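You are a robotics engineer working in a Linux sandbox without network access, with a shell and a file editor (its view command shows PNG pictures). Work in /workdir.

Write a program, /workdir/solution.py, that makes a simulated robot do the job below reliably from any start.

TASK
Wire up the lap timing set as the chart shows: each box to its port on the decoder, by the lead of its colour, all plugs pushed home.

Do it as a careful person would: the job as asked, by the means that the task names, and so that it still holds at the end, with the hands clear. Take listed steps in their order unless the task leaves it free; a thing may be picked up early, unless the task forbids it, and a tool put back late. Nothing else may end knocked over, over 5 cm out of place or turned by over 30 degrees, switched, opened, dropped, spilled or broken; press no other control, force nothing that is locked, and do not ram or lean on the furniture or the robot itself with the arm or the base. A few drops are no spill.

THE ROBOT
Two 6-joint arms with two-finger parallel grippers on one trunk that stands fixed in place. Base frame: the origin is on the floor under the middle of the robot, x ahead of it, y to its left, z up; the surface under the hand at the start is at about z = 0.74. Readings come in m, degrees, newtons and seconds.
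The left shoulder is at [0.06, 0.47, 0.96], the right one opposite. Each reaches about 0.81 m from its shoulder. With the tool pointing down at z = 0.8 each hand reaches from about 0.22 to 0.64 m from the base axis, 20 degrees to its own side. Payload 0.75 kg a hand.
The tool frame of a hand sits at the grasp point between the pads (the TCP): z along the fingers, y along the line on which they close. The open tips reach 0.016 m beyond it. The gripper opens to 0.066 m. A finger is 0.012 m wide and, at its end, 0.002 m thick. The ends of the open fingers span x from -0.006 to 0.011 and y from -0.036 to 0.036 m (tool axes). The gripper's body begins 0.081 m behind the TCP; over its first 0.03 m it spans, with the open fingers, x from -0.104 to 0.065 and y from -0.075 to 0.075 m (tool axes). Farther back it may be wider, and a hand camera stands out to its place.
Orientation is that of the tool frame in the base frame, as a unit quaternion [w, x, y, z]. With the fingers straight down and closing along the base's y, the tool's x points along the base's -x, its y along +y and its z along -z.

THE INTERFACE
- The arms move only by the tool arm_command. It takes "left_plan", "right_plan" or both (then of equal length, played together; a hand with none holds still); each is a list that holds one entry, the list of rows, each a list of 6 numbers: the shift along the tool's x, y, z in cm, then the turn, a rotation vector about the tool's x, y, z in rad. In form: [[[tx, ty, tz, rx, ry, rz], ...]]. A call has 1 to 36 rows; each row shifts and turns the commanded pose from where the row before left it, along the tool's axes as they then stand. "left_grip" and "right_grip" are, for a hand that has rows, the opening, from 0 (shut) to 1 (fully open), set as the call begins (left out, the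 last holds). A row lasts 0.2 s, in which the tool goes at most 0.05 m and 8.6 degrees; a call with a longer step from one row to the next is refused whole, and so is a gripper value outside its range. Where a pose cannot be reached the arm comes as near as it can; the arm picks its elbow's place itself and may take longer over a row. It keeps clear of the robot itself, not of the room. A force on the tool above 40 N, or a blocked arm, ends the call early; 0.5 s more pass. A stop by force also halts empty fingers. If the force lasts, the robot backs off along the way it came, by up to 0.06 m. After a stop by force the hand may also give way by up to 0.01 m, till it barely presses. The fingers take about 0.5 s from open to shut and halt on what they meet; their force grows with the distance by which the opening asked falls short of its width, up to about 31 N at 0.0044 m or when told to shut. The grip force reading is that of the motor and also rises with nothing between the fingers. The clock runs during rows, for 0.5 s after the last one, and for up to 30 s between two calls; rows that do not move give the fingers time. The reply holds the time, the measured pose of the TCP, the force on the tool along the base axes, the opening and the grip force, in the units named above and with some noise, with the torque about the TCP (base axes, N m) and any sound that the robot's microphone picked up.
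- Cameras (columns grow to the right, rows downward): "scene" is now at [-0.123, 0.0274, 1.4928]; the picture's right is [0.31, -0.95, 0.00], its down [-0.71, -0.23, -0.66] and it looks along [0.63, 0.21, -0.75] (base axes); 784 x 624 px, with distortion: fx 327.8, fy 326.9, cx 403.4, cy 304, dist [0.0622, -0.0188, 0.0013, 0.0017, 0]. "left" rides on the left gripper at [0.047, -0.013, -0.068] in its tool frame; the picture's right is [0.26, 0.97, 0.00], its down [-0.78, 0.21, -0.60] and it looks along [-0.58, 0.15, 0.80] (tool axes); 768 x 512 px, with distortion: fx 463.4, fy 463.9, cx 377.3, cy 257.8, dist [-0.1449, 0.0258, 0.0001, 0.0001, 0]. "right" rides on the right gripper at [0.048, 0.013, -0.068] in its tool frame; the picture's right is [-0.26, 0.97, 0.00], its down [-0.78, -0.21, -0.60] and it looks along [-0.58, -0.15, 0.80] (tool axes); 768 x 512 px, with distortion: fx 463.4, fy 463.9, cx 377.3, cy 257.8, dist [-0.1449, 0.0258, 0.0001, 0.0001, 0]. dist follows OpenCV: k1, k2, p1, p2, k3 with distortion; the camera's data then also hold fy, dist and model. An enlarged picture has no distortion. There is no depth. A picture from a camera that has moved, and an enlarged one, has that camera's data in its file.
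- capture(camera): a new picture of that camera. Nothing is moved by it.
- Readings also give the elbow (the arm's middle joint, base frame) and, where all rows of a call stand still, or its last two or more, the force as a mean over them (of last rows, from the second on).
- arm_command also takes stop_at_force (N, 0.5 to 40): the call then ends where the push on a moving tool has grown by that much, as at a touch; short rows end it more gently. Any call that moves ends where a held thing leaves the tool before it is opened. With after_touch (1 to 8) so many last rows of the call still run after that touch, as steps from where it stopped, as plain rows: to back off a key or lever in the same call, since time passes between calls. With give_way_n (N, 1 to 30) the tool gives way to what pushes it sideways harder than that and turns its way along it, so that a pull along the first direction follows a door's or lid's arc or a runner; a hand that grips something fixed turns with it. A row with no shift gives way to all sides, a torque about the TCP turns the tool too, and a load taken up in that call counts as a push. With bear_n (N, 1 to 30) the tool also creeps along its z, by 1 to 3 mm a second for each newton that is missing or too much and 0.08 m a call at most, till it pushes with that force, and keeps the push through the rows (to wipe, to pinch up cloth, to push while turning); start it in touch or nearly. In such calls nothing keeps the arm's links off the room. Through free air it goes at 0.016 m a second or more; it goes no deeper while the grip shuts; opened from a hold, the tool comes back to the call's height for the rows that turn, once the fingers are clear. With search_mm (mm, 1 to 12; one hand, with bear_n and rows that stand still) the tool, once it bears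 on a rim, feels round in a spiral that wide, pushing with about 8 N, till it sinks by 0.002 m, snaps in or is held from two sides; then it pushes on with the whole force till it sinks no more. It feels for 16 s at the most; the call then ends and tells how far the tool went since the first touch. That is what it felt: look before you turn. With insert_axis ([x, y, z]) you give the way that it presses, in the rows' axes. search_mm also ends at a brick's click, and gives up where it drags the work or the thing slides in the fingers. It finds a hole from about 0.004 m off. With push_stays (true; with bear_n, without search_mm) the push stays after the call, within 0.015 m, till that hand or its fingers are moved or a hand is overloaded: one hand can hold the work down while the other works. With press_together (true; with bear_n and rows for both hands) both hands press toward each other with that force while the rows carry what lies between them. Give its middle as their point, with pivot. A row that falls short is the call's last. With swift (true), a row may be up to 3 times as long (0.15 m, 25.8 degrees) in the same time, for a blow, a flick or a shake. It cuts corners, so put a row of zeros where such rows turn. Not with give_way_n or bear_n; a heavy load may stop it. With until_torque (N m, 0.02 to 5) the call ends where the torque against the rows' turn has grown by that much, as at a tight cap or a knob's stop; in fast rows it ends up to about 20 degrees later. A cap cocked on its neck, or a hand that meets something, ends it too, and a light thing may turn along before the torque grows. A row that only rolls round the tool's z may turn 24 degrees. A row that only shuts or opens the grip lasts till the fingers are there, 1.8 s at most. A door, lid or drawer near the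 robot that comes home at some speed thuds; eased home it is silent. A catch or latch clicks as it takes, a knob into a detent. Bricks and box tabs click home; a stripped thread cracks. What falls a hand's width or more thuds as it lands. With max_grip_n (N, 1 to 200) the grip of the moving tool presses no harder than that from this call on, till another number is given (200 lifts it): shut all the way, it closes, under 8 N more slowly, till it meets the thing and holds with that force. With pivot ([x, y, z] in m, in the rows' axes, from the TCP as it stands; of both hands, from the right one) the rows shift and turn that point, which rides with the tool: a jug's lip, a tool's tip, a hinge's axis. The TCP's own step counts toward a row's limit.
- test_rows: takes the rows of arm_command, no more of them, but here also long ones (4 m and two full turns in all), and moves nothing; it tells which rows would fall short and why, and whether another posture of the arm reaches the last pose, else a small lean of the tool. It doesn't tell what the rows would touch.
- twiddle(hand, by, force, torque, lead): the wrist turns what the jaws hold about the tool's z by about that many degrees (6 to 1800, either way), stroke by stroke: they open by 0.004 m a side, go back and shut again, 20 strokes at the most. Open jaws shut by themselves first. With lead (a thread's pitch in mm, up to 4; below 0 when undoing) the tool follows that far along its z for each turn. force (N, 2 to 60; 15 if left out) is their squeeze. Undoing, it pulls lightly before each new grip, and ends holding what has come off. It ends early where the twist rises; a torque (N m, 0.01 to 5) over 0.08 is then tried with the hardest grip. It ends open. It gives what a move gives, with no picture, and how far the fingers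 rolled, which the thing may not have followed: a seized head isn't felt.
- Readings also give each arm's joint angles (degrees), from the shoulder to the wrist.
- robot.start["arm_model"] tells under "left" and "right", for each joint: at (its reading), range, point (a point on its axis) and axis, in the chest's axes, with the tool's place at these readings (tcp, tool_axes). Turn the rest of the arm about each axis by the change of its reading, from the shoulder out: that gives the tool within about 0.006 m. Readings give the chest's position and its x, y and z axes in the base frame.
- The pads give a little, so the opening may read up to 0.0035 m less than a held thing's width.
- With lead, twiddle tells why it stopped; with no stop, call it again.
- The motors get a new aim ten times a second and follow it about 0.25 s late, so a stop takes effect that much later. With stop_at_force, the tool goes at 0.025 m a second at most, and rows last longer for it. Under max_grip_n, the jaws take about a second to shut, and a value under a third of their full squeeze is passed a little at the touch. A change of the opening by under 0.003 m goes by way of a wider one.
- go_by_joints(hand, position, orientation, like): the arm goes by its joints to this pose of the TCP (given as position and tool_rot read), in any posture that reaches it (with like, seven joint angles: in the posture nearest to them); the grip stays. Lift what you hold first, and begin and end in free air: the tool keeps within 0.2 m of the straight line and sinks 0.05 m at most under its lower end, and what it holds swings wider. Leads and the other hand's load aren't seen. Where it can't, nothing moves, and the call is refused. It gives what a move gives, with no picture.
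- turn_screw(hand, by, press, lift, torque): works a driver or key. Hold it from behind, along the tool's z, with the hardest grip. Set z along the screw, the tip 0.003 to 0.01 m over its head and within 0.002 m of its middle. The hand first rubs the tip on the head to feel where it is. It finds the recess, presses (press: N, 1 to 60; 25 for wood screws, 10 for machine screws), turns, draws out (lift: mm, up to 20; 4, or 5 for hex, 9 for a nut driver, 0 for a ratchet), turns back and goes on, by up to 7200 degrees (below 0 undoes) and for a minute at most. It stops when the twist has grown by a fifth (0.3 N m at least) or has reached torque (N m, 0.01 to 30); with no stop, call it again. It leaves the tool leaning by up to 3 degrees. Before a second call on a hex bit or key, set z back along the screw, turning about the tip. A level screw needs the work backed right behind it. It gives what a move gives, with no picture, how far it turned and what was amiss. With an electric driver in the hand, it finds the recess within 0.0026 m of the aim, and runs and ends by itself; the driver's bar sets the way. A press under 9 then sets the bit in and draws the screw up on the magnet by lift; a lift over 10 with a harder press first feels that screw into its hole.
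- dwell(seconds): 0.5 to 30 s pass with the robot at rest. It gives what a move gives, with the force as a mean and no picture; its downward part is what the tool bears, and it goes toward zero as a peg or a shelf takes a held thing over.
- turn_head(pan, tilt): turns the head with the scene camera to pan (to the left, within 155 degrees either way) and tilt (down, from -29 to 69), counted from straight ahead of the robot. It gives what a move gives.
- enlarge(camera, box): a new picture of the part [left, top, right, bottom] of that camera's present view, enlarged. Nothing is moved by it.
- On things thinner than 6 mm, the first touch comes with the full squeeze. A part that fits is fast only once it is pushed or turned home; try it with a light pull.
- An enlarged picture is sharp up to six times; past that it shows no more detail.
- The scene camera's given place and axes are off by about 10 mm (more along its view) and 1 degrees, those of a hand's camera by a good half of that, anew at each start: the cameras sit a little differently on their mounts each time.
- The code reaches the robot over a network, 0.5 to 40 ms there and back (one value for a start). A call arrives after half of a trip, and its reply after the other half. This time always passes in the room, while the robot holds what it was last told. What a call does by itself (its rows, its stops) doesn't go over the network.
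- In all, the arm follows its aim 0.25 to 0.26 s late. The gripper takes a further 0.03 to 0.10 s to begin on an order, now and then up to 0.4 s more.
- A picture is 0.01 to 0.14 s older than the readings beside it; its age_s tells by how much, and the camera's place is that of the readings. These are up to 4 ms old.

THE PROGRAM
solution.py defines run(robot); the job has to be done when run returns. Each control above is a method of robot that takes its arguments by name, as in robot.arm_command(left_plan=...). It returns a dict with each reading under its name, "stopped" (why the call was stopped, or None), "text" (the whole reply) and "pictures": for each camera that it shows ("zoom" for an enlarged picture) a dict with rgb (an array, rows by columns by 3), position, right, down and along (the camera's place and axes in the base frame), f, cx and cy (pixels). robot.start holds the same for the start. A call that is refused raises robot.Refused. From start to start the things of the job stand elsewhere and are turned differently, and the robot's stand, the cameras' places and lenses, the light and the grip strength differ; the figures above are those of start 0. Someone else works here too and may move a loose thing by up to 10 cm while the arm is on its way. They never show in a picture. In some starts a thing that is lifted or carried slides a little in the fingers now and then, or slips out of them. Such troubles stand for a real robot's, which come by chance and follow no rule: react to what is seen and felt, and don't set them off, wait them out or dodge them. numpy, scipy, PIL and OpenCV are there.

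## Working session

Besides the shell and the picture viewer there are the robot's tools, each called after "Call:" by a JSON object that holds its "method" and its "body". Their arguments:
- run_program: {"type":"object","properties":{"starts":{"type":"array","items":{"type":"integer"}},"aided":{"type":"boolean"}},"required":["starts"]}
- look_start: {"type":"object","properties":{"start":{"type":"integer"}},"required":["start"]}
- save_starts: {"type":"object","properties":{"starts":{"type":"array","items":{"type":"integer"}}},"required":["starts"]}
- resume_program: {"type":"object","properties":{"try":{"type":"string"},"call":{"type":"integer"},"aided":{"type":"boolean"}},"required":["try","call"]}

Start 0 reads:
time_s: 0.0
left_position: [0.263, 0.1223, 1.0881]
left_tool_rot: [-0.003, 0.001, 1.0, 0.004]
left_wrist_force: [-0.3, -0.3, 0.2]
left_wrist_torque: [0.02, 0.03, 0.0]
left_finger_gap: 0.066
left_gripper_force: 0.1
left_joint angles: [59.7, 9.3, 0.0, 72.7, 0.1, 98.5, 59.6]
left_elbow: [0.114, 0.3771, 1.2462]
right_position: [0.3427, -0.0885, 1.0237]
right_tool_rot: [-0.003, -0.002, 1.0, -0.005]
right_wrist_force: [-0.2, -0.5, -0.2]
right_wrist_torque: [-0.02, 0.02, 0.04]
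right_finger_gap: 0.066
right_gripper_force: 0.1
right_joint angles: [53.5, 24.3, 0.0, 62.9, 0.0, 93.5, 53.2]
right_elbow: [0.166, -0.3269, 1.2089]
chest position: [0.0001, -0.0001, 0.9601]
chest axes: [[1.0, -0.0002, 0.0], [0.0002, 1.0, 0.0], [0.0, 0.0, 1.0]]
head pan, tilt: [18.1, 48.5]
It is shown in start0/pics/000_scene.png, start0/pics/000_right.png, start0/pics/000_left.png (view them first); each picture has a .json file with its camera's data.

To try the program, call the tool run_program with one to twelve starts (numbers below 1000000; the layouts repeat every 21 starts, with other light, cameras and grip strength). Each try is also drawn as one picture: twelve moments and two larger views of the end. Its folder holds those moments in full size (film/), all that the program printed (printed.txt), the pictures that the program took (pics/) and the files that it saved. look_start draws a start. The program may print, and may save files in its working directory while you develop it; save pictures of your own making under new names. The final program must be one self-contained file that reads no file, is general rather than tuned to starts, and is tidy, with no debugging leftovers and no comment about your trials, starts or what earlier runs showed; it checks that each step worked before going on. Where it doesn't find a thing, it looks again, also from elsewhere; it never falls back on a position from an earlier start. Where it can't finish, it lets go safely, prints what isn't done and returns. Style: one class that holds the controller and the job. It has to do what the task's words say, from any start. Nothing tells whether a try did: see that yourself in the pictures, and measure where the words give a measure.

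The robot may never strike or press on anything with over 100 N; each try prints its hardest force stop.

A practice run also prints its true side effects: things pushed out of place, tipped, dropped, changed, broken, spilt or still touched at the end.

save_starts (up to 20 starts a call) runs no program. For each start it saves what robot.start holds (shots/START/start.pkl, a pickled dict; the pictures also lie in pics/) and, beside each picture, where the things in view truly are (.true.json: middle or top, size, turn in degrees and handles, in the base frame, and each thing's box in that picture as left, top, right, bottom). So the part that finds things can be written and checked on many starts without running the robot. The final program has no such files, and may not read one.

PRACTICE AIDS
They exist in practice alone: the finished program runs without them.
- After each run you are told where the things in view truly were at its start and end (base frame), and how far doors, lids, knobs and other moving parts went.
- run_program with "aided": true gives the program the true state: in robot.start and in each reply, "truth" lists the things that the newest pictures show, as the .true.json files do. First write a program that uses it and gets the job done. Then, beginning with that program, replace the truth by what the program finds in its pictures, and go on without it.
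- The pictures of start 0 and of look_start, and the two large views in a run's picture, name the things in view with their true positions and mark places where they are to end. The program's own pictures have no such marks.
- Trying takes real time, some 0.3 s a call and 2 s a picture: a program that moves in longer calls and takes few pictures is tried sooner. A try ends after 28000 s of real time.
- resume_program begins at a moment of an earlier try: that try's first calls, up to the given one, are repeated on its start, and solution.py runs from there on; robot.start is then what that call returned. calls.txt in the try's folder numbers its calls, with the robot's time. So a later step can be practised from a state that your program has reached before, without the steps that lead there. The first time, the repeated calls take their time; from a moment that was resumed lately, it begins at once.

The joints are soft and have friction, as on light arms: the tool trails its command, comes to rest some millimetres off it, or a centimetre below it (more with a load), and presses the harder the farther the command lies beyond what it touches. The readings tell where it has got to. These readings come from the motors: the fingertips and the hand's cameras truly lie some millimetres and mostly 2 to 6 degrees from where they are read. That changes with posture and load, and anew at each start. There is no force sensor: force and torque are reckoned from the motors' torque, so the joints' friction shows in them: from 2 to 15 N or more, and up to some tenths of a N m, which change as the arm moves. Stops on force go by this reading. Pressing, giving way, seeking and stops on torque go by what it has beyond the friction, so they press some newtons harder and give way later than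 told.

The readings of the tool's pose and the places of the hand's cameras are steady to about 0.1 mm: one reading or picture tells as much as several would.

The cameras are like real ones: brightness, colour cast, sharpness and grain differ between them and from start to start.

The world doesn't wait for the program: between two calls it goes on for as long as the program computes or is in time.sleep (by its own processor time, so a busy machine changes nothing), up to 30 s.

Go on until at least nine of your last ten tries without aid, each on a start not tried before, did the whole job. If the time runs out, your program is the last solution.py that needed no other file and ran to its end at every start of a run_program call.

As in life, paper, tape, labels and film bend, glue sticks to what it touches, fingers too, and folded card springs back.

```bash
cd /workdir; ls -laR . | head -50; cat start0/pics/*.json; nproc; free -g; python3 -V; pip list 2>/dev/null
```

```text
.:
total 16
drwxr-xr-x  4 agent agent 4096 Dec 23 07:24 .
drwxr-xr-x 22 root  root  4096 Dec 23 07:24 ..
drwxr-xr-x  2 agent agent 4096 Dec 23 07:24 pics
drwxr-xr-x  3 agent agent 4096 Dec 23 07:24 start0

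./pics:
total 8
drwxr-xr-x 2 agent agent 4096 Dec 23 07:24 .
drwxr-xr-x 4 agent agent 4096 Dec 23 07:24 ..

./start0:
total 12
drwxr-xr-x 3 agent agent 4096 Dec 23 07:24 .
drwxr-xr-x 4 agent agent 4096 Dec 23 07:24 ..
drwxr-xr-x 2 agent agent 4096 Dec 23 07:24 pics

./start0/pics:
total 1704
drwxr-xr-x 2 agent agent   4096 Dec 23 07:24 .
drwxr-xr-x 3 agent agent   4096 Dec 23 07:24 ..
-rw-r--r-- 1 agent agent    274 Jan  1  1970 000_left.json
-rw-r--r-- 1 agent agent 565922 Jan  1  1970 000_left.png
-rw-r--r-- 1 agent agent    279 Jan  1  1970 000_right.json
-rw-r--r-- 1 agent agent 480421 Jan  1  1970 000_right.png
-rw-r--r-- 1 agent agent    276 Jan  1  1970 000_scene.json
-rw-r--r-- 1 agent agent 670611 Jan  1  1970 000_scene.png
{"position": [0.2166, 0.1088, 1.1559], "right": [-0.2536, 0.9673, 0.01], "down": [0.7802, 0.1983, 0.5932], "along": [0.5719, 0.1582, -0.8049], "f": 463.4, "cx": 377.3, "cy": 257.8, "fy": 463.9, "dist": [-0.1449, 0.0258, 0.0001, 0.0001, 0], "model": "radial", "age_s": 0.086}{"position": [0.2954, -0.0763, 1.0918], "right": [0.2529, 0.9674, -0.0118], "down": [0.7812, -0.1971, 0.5923], "along": [0.5707, -0.1591, -0.8056], "f": 463.4, "cx": 377.3, "cy": 257.8, "fy": 463.9, "dist": [-0.1449, 0.0258, 0.0001, 0.0001, 0], "model": "radial", "age_s": 0.085}{"position": [-0.123, 0.0274, 1.4928], "right": [0.3107, -0.9505, 0.0], "down": [-0.7122, -0.2328, -0.6623], "along": [0.6295, 0.2058, -0.7492], "f": 327.8, "cx": 403.4, "cy": 304.0, "fy": 326.9, "dist": [0.0622, -0.0188, 0.0013, 0.0017, 0], "model": "radial", "age_s": 0.096}2
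               total        used        free      shared  buff/cache   available
Mem:               3           0           3           0           0           3
Swap:              0           0           0
Python 3.13.15
```

View /workdir/start0/pics/000_scene.png

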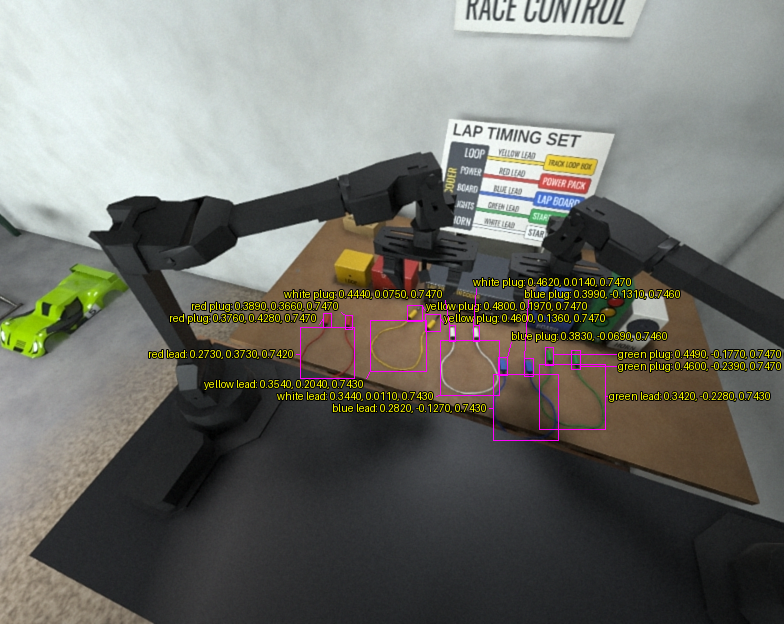

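View /workdir/start0/pics/000_left.png

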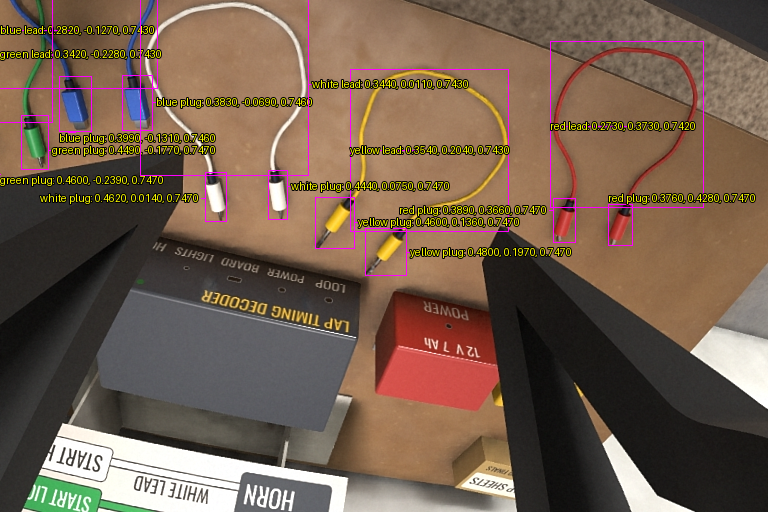

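View /workdir/start0/pics/000_right.png

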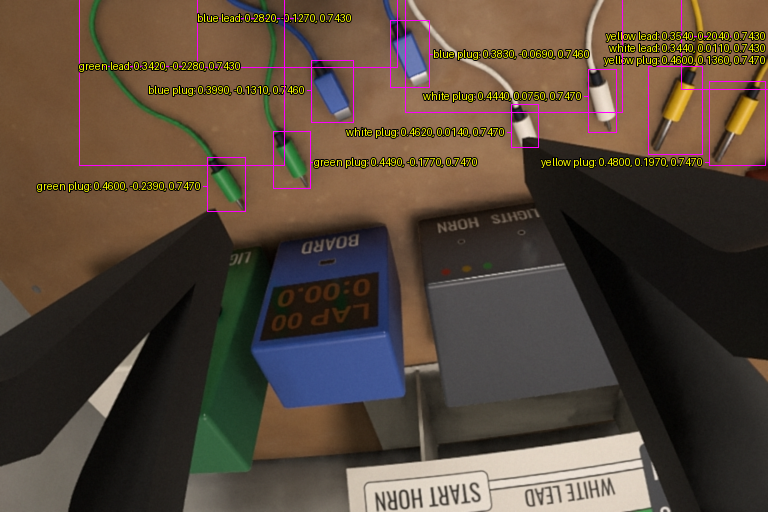

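Call:
{"method": "save_starts", "body": {"starts": [0,1,2,3,4,5,6,7,8,9,10,11,12,13,14,15,16,17,18,19]}}

```text
shots/0: start.pkl, pics/000_scene.true.json, pics/000_right.true.json, pics/000_left.true.json
shots/1: start.pkl, pics/000_scene.true.json, pics/000_right.true.json, pics/000_left.true.json
shots/2: start.pkl, pics/000_scene.true.json, pics/000_right.true.json, pics/000_left.true.json
shots/3: start.pkl, pics/000_scene.true.json, pics/000_right.true.json, pics/000_left.true.json
shots/4: start.pkl, pics/000_scene.true.json, pics/000_right.true.json, pics/000_left.true.json
shots/5: start.pkl, pics/000_scene.true.json, pics/000_right.true.json, pics/000_left.true.json
shots/6: start.pkl, pics/000_scene.true.json, pics/000_right.true.json, pics/000_left.true.json
shots/7: start.pkl, pics/000_scene.true.json, pics/000_right.true.json, pics/000_left.true.json
shots/8: start.pkl, pics/000_scene.true.json, pics/000_right.true.json, pics/000_left.true.json
shots/9: start.pkl, pics/000_scene.true.json, pics/000_right.true.json, pics/000_left.true.json
shots/10: start.pkl, pics/000_scene.true.json, pics/000_right.true.json, pics/000_left.true.json
shots/11: start.pkl, pics/000_scene.true.json, pics/000_right.true.json, pics/000_left.true.json
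shots/12: start.pkl, pics/000_scene.true.json, pics/000_right.true.json, pics/000_left.true.json
shots/13: start.pkl, pics/000_scene.true.json, pics/000_right.true.json, pics/000_left.true.json
shots/14: start.pkl, pics/000_scene.true.json, pics/000_right.true.json, pics/000_left.true.json
shots/15: start.pkl, pics/000_scene.true.json, pics/000_right.true.json, pics/000_left.true.json
shots/16: start.pkl, pics/000_scene.true.json, pics/000_right.true.json, pics/000_left.true.json
shots/17: start.pkl, pics/000_scene.true.json, pics/000_right.true.json, pics/000_left.true.json
shots/18: start.pkl, pics/000_scene.true.json, pics/000_right.true.json, pics/000_left.true.json
shots/19: start.pkl, pics/000_scene.true.json, pics/000_right.true.json, pics/000_left.true.json
```

```bash
cd /workdir; python3 -c "
import numpy, scipy, cv2, PIL
print(numpy.__version__, scipy.__version__, cv2.__version__, PIL.__version__)
"; python3 -c "help('modules')" 2>/dev/null | tail -80; which gcc g++ cc
```

```text
2.3.5 1.16.1 4.12.0 12.3.0
__future__          _string             fileinput           resource
__hello__           _strptime           fnmatch             rlcompleter
__phello__          _struct             fractions           robot_link
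_abc                _suggestions        fsspec              runpy
_aix_support        _symtable           ftplib              sched
_android_support    _sysconfig          functools           scipy
_apple_support      _sysconfigdata__linux_x86_64-linux-gnu gc                  secrets
_ast                _testbuffer         genericpath         select
_asyncio            _testcapi           getopt              selectors
_bisect             _testclinic         getpass             shelve
_blake2             _testclinic_limited gettext             shlex
_bz2                _testexternalinspection glfw                shutil
_codecs             _testimportmultiple glob                signal
_codecs_cn          _testinternalcapi   graphlib            site
_codecs_hk          _testlimitedcapi    grp                 smtplib
_codecs_iso2022     _testmultiphase     gzip                socket
_codecs_jp          _testsinglephase    hashlib             socketserver
_codecs_kr          _thread             heapq               sqlite3
_codecs_tw          _threading_local    hmac                sre_compile
_collections        _tokenize           html                sre_constants
_collections_abc    _tracemalloc        http                sre_parse
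_colorize           _typing             idlelib             ssl
_compat_pickle      _uuid               imaplib             stat
_compression        _warnings           importlib           statistics
_contextvars        _weakref            importlib_resources string
_csv                _weakrefset         inspect             stringprep
_ctypes             _xxtestfuzz         io                  struct
_ctypes_test        _zoneinfo           ipaddress           subprocess
_curses             abc                 itertools           symtable
_curses_panel       absl                json                sys
_datetime           antigravity         keyword             sysconfig
_dbm                argparse            linecache           syslog
_decimal            array               locale              tabnanny
_elementtree        ast                 logging             tarfile
_functools          asyncio             lzma                tempfile
_gdbm               atexit              mailbox             termios
_hashlib            base64              marshal             test
_heapq              bdb                 math                textwrap
_imp                binascii            mimetypes           this
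_interpchannels     bisect              mmap                threading
_interpqueues       builtins            modulefinder        time
_interpreters       bz2                 mujoco              timeit
_io                 cProfile            multiprocessing     tkinter
_ios_support        calendar            netrc               token
_json               cmath               ntpath              tokenize
_locale             cmd                 nturl2path          tomllib
_lsprof             code                numbers             trace
_lzma               codecs              numpy               traceback
_markupbase         codeop              opcode              tracemalloc
_md5                collections         operator            tty
_multibytecodec     colorsys            optparse            turtle
_multiprocessing    compileall          os                  turtledemo
_opcode             concurrent          pathlib             types
_opcode_metadata    configparser        pdb                 typing
_operator           contextlib          pickle              typing_extensions
_osx_support        contextvars         pickletools         unicodedata
_pickle             copy                pkgutil             unittest
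_posixshmem         copyreg             platform            urllib
_posixsubprocess    csv                 plistlib            uuid
_py_abc             ctypes              poplib              venv
_pydatetime         curses              posix               warnings
_pydecimal          cv2                 posixpath           wave
_pyio               dataclasses         pprint              weakref
_pylong             datetime            profile             webbrowser
_pyrepl             dbm                 pstats              wsgiref
_queue              decimal             pty                 xml
_random             difflib             pwd                 xmlrpc
_sha1               dis                 py_compile          xxlimited
_sha2               doctest             pyclbr              xxlimited_35
_sha3               email               pydoc               xxsubtype
_signal             encodings           pydoc_data          zipapp
_sitebuiltins       ensurepip           pyexpat             zipfile
_socket             enum                queue               zipimport
_sqlite3            errno               quopri              zipp
_sre                etils               random              zlib
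_ssl                faulthandler        re                  zoneinfo

Enter any module name to get more help.  Or, type "modules spam" to search
for modules whose name or summary contain the string "spam".

which: no gcc in (/usr/local/sbin:/usr/local/bin:/usr/sbin:/usr/bin:/sbin:/bin)
which: no g++ in (/usr/local/sbin:/usr/local/bin:/usr/sbin:/usr/bin:/sbin:/bin)
which: no cc in (/usr/local/sbin:/usr/local/bin:/usr/sbin:/usr/bin:/sbin:/bin)
```

```bash
cd /workdir; ls shots/0 shots/0/pics; cat shots/0/pics/000_scene.true.json; echo; python3 -c "
import pickle
s=pickle.load(open('shots/0/start.pkl','rb'))
for k,v in s.items():
    if k=='pictures':
        for c,p in v.items(): print(c,{a:(b if a!='rgb' else b.shape) for a,b in p.items()})
    else: print(k,':',v)
"
```

```text
shots/0:
pics
start.pkl

shots/0/pics:
000_left.json
000_left.png
000_left.true.json
000_right.json
000_right.png
000_right.true.json
000_scene.json
000_scene.png
000_scene.true.json
{"time_s": 0.0, "things": [{"name": "yellow lead", "centre": [0.354, 0.204, 0.743], "corners": [[0.449, 0.207, 0.746], [0.329, 0.271, 0.742], [0.296, 0.161, 0.742], [0.429, 0.146, 0.746]], "top_z": 0.746, "box": [370, 320, 426, 371]}, {"name": "yellow plug", "centre": [0.48, 0.197, 0.747], "size": [0.014, 0.014, 0.07], "yaw": -108.0, "tilt": 90, "foot_top_z": [0.74, 0.754], "box": [407, 305, 422, 321]}, {"name": "yellow plug", "centre": [0.46, 0.136, 0.747], "size": [0.014, 0.014, 0.07], "yaw": -108.0, "tilt": 90, "foot_top_z": [0.74, 0.754], "box": [425, 314, 440, 331]}, {"name": "red lead", "centre": [0.273, 0.373, 0.742], "corners": [[0.367, 0.361, 0.746], [0.353, 0.423, 0.746], [0.213, 0.409, 0.74], [0.241, 0.31, 0.742]], "top_z": 0.746, "box": [300, 327, 354, 378]}, {"name": "red plug", "centre": [0.376, 0.428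, 0.747], "size": [0.014, 0.014, 0.05], "yaw": -78.0, "tilt": 90, "foot_top_z": [0.74, 0.754], "box": [323, 313, 331, 327]}, {"name": "red plug", "centre": [0.389, 0.366, 0.747], "size": [0.014, 0.014, 0.05], "yaw": -78.0, "tilt": 90, "foot_top_z": [0.74, 0.754], "box": [345, 315, 352, 329]}, {"name": "blue lead", "centre": [0.282, -0.127, 0.743], "corners": [[0.377, -0.136, 0.747], [0.361, -0.074, 0.746], [0.221, -0.093, 0.741], [0.253, -0.19, 0.744]], "top_z": 0.747, "box": [493, 374, 558, 440]}, {"name": "blue plug", "centre": [0.383, -0.069, 0.746], "size": [0.016, 0.012, 0.049], "yaw": -76.0, "tilt": 90, "foot_top_z": [0.74, 0.752], "box": [498, 357, 507, 375]}, {"name": "blue plug", "centre": [0.399, -0.131, 0.746], "size": [0.016, 0.012, 0.049], "yaw": -77.0, "tilt": 89, "foot_top_z": [0.74, 0.753], "box": [524, 358, 533, 376]}, {"name": "green lead", "centre": [0.342, -0.228, 0.743], "corners": [[0.436, -0.244, 0.746], [0.424, -0.181, 0.746], [0.286, -0.18, 0.742], [0.306, -0.293, 0.742]], "top_z": 0.746, "box": [539, 364, 605, 429]}, {"name": "green plug", "centre": [0.449, -0.177, 0.747], "size": [0.014, 0.014, 0.054], "yaw": -79.0, "tilt": 90, "foot_top_z": [0.74, 0.754], "box": [545, 347, 553, 365]}, {"name": "green plug", "centre": [0.46, -0.239, 0.747], "size": [0.014, 0.014, 0.054], "yaw": -80.0, "tilt": 90, "foot_top_z": [0.74, 0.754], "box": [571, 350, 580, 369]}, {"name": "white lead", "centre": [0.344, 0.011, 0.743], "corners": [[0.439, 0.007, 0.746], [0.42, 0.068, 0.746], [0.285, 0.051, 0.742], [0.317, -0.055, 0.742]], "top_z": 0.746, "box": [440, 340, 499, 395]}, {"name": "white plug", "centre": [0.444, 0.075, 0.747], "size": [0.014, 0.014, 0.054], "yaw": -73.0, "tilt": 90, "foot_top_z": [0.74, 0.754], "box": [449, 325, 455, 341]}, {"name": "white plug",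 "centre": [0.462, 0.014, 0.747], "size": [0.014, 0.014, 0.054], "yaw": -73.0, "tilt": 90, "foot_top_z": [0.74, 0.754], "box": [473, 325, 479, 341]}]}
stopped : None
text : time_s: 0.0
left_position: [0.263, 0.1223, 1.0881]
left_tool_rot: [-0.003, 0.001, 1.0, 0.004]
left_wrist_force: [-0.3, -0.3, 0.2]
left_wrist_torque: [0.02, 0.03, 0.0]
left_finger_gap: 0.066
left_gripper_force: 0.1
left_joint angles: [59.7, 9.3, 0.0, 72.7, 0.1, 98.5, 59.6]
left_elbow: [0.114, 0.3771, 1.2462]
right_position: [0.3427, -0.0885, 1.0237]
right_tool_rot: [-0.003, -0.002, 1.0, -0.005]
right_wrist_force: [-0.2, -0.5, -0.2]
right_wrist_torque: [-0.02, 0.02, 0.04]
right_finger_gap: 0.066
right_gripper_force: 0.1
right_joint angles: [53.5, 24.3, 0.0, 62.9, 0.0, 93.5, 53.2]
right_elbow: [0.166, -0.3269, 1.2089]
chest position: [0.0001, -0.0001, 0.9601]
chest axes: [[1.0, -0.0002, 0.0], [0.0002, 1.0, 0.0], [0.0, 0.0, 1.0]]
head pan, tilt: [18.1, 48.5]
time_s : 0.0
left_position : [0.263, 0.1223, 1.0881]
left_tool_rot : [-0.003, 0.001, 1.0, 0.004]
left_wrist_force : [-0.3, -0.3, 0.2]
left_wrist_torque : [0.02, 0.03, 0.0]
left_finger_gap : 0.066
left_gripper_force : 0.1
left_joint angles : [59.7, 9.3, 0.0, 72.7, 0.1, 98.5, 59.6]
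left_elbow : [0.114, 0.3771, 1.2462]
right_position : [0.3427, -0.0885, 1.0237]
right_tool_rot : [-0.003, -0.002, 1.0, -0.005]
right_wrist_force : [-0.2, -0.5, -0.2]
right_wrist_torque : [-0.02, 0.02, 0.04]
right_finger_gap : 0.066
right_gripper_force : 0.1
right_joint angles : [53.5, 24.3, 0.0, 62.9, 0.0, 93.5, 53.2]
right_elbow : [0.166, -0.3269, 1.2089]
chest position : [0.0001, -0.0001, 0.9601]
chest axes : [[1.0, -0.0002, 0.0], [0.0002, 1.0, 0.0], [0.0, 0.0, 1.0]]
head pan, tilt : [18.1, 48.5]
scene {'position': array([-0.123 ,  0.0274,  1.4928]), 'right': array([ 0.3107, -0.9505,  0.    ]), 'down': array([-0.7122, -0.2328, -0.6623]), 'along': array([ 0.6295,  0.2058, -0.7492]), 'f': 327.8, 'cx': 403.4, 'cy': 304.0, 'fy': 326.9, 'dist': array([ 0.0622, -0.0188,  0.0013,  0.0017,  0.    ]), 'model': 'radial', 'age_s': 0.096, 'rgb': (624, 784, 3)}
right {'position': array([ 0.2954, -0.0763,  1.0918]), 'right': array([ 0.2529,  0.9674, -0.0118]), 'down': array([ 0.7812, -0.1971,  0.5923]), 'along': array([ 0.5707, -0.1591, -0.8056]), 'f': 463.4, 'cx': 377.3, 'cy': 257.8, 'fy': 463.9, 'dist': array([-1.449e-01,  2.580e-02,  1.000e-04,  1.000e-04,  0.000e+00]), 'model': 'radial', 'age_s': 0.085, 'rgb': (512, 768, 3)}
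left {'position': array([0.2166, 0.1088, 1.1559]), 'right': array([-0.2536,  0.9673,  0.01  ]), 'down': array([0.7802, 0.1983, 0.5932]), 'along': array([ 0.5719,  0.1582, -0.8049]), 'f': 463.4, 'cx': 377.3, 'cy': 257.8, 'fy': 463.9, 'dist': array([-1.449e-01,  2.580e-02,  1.000e-04,  1.000e-04,  0.000e+00]), 'model': 'radial', 'age_s': 0.086, 'rgb': (512, 768, 3)}
arm_model : {'left': {'at': [59.71, 9.34, 0.0, 72.7, 0.07, 98.55, 59.56], 'range': [[-175.0, 175.0], [-104.0, 70.0], [0.0, 0.0], [2.0, 178.0], [-175.0, 175.0], [-105.0, 126.0], [-175.0, 175.0]], 'point': [[0.06, 0.47, -0.048], [0.06, 0.47, 0.0], [0.06, 0.47, 0.0], [0.1142, 0.3772, 0.2864], [0.2141, 0.2062, 0.314], [0.2641, 0.1207, 0.3279], [0.2634, 0.1215, 0.2232]], 'axis': [[0.0, 0.0, -1.0], [0.8634, 0.5044, 0.0], [0.0, 0.0, 0.0], [0.8634, 0.5044, 0.0], [-0.4996, 0.8551, -0.1385], [0.8635, 0.5043, -0.0012], [0.0062, -0.0082, 0.9999]], 'slides': [False, False, False, False, False, False, False], 'tcp': [0.2629, 0.1223, 0.1282], 'tool_axes': [[-1.0, 0.0019, 0.0054], [0.002, 1.0, 0.0082], [-0.0054, 0.0082, -1.0]]}, 'right': {'at': [53.46, 24.32, 0.0, 62.91, 0.01, 93.51, 53.2], 'range': [[-175.0, 175.0], [-104.0, 70.0], [0.0, 0.0], [2.0, 178.0], [-175.0, 175.0], [-105.0, 126.0], [-175.0, 175.0]], 'point': [[0.06, -0.47, -0.0481], [0.06, -0.47, 0.0], [0.06, -0.47, 0.0], [0.1659, -0.3272, 0.2489], [0.2848, -0.1667, 0.2585], [0.3443, -0.0864, 0.2634], [0.3435, -0.0875, 0.1586]], 'axis': [[0.0, 0.0, 1.0], [-0.8034, 0.5954, 0.0], [0.0, 0.0, 0.0], [-0.8034, 0.5954, 0.0], [0.5947, 0.8025, 0.0484], [-0.8034, 0.5954, 0.0002], [-0.0078, -0.0102, -0.9999]], 'slides': [False, False, False, False, False, False, False], 'tcp': [0.3428, -0.0885, 0.0636], 'tool_axes': [[-1.0, -0.0036, 0.0071], [-0.0037, 0.9999, -0.0102], [-0.007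, -0.0102, -0.9999]]}}
```

Call:
{"method": "save_starts", "body": {"starts": [20,21,22,23]}}

```text
shots/20: start.pkl, pics/000_scene.true.json, pics/000_right.true.json, pics/000_left.true.json
shots/21: start.pkl, pics/000_scene.true.json, pics/000_right.true.json, pics/000_left.true.json
shots/22: start.pkl, pics/000_scene.true.json, pics/000_right.true.json, pics/000_left.true.json
shots/23: start.pkl, pics/000_scene.true.json, pics/000_right.true.json, pics/000_left.true.json
```

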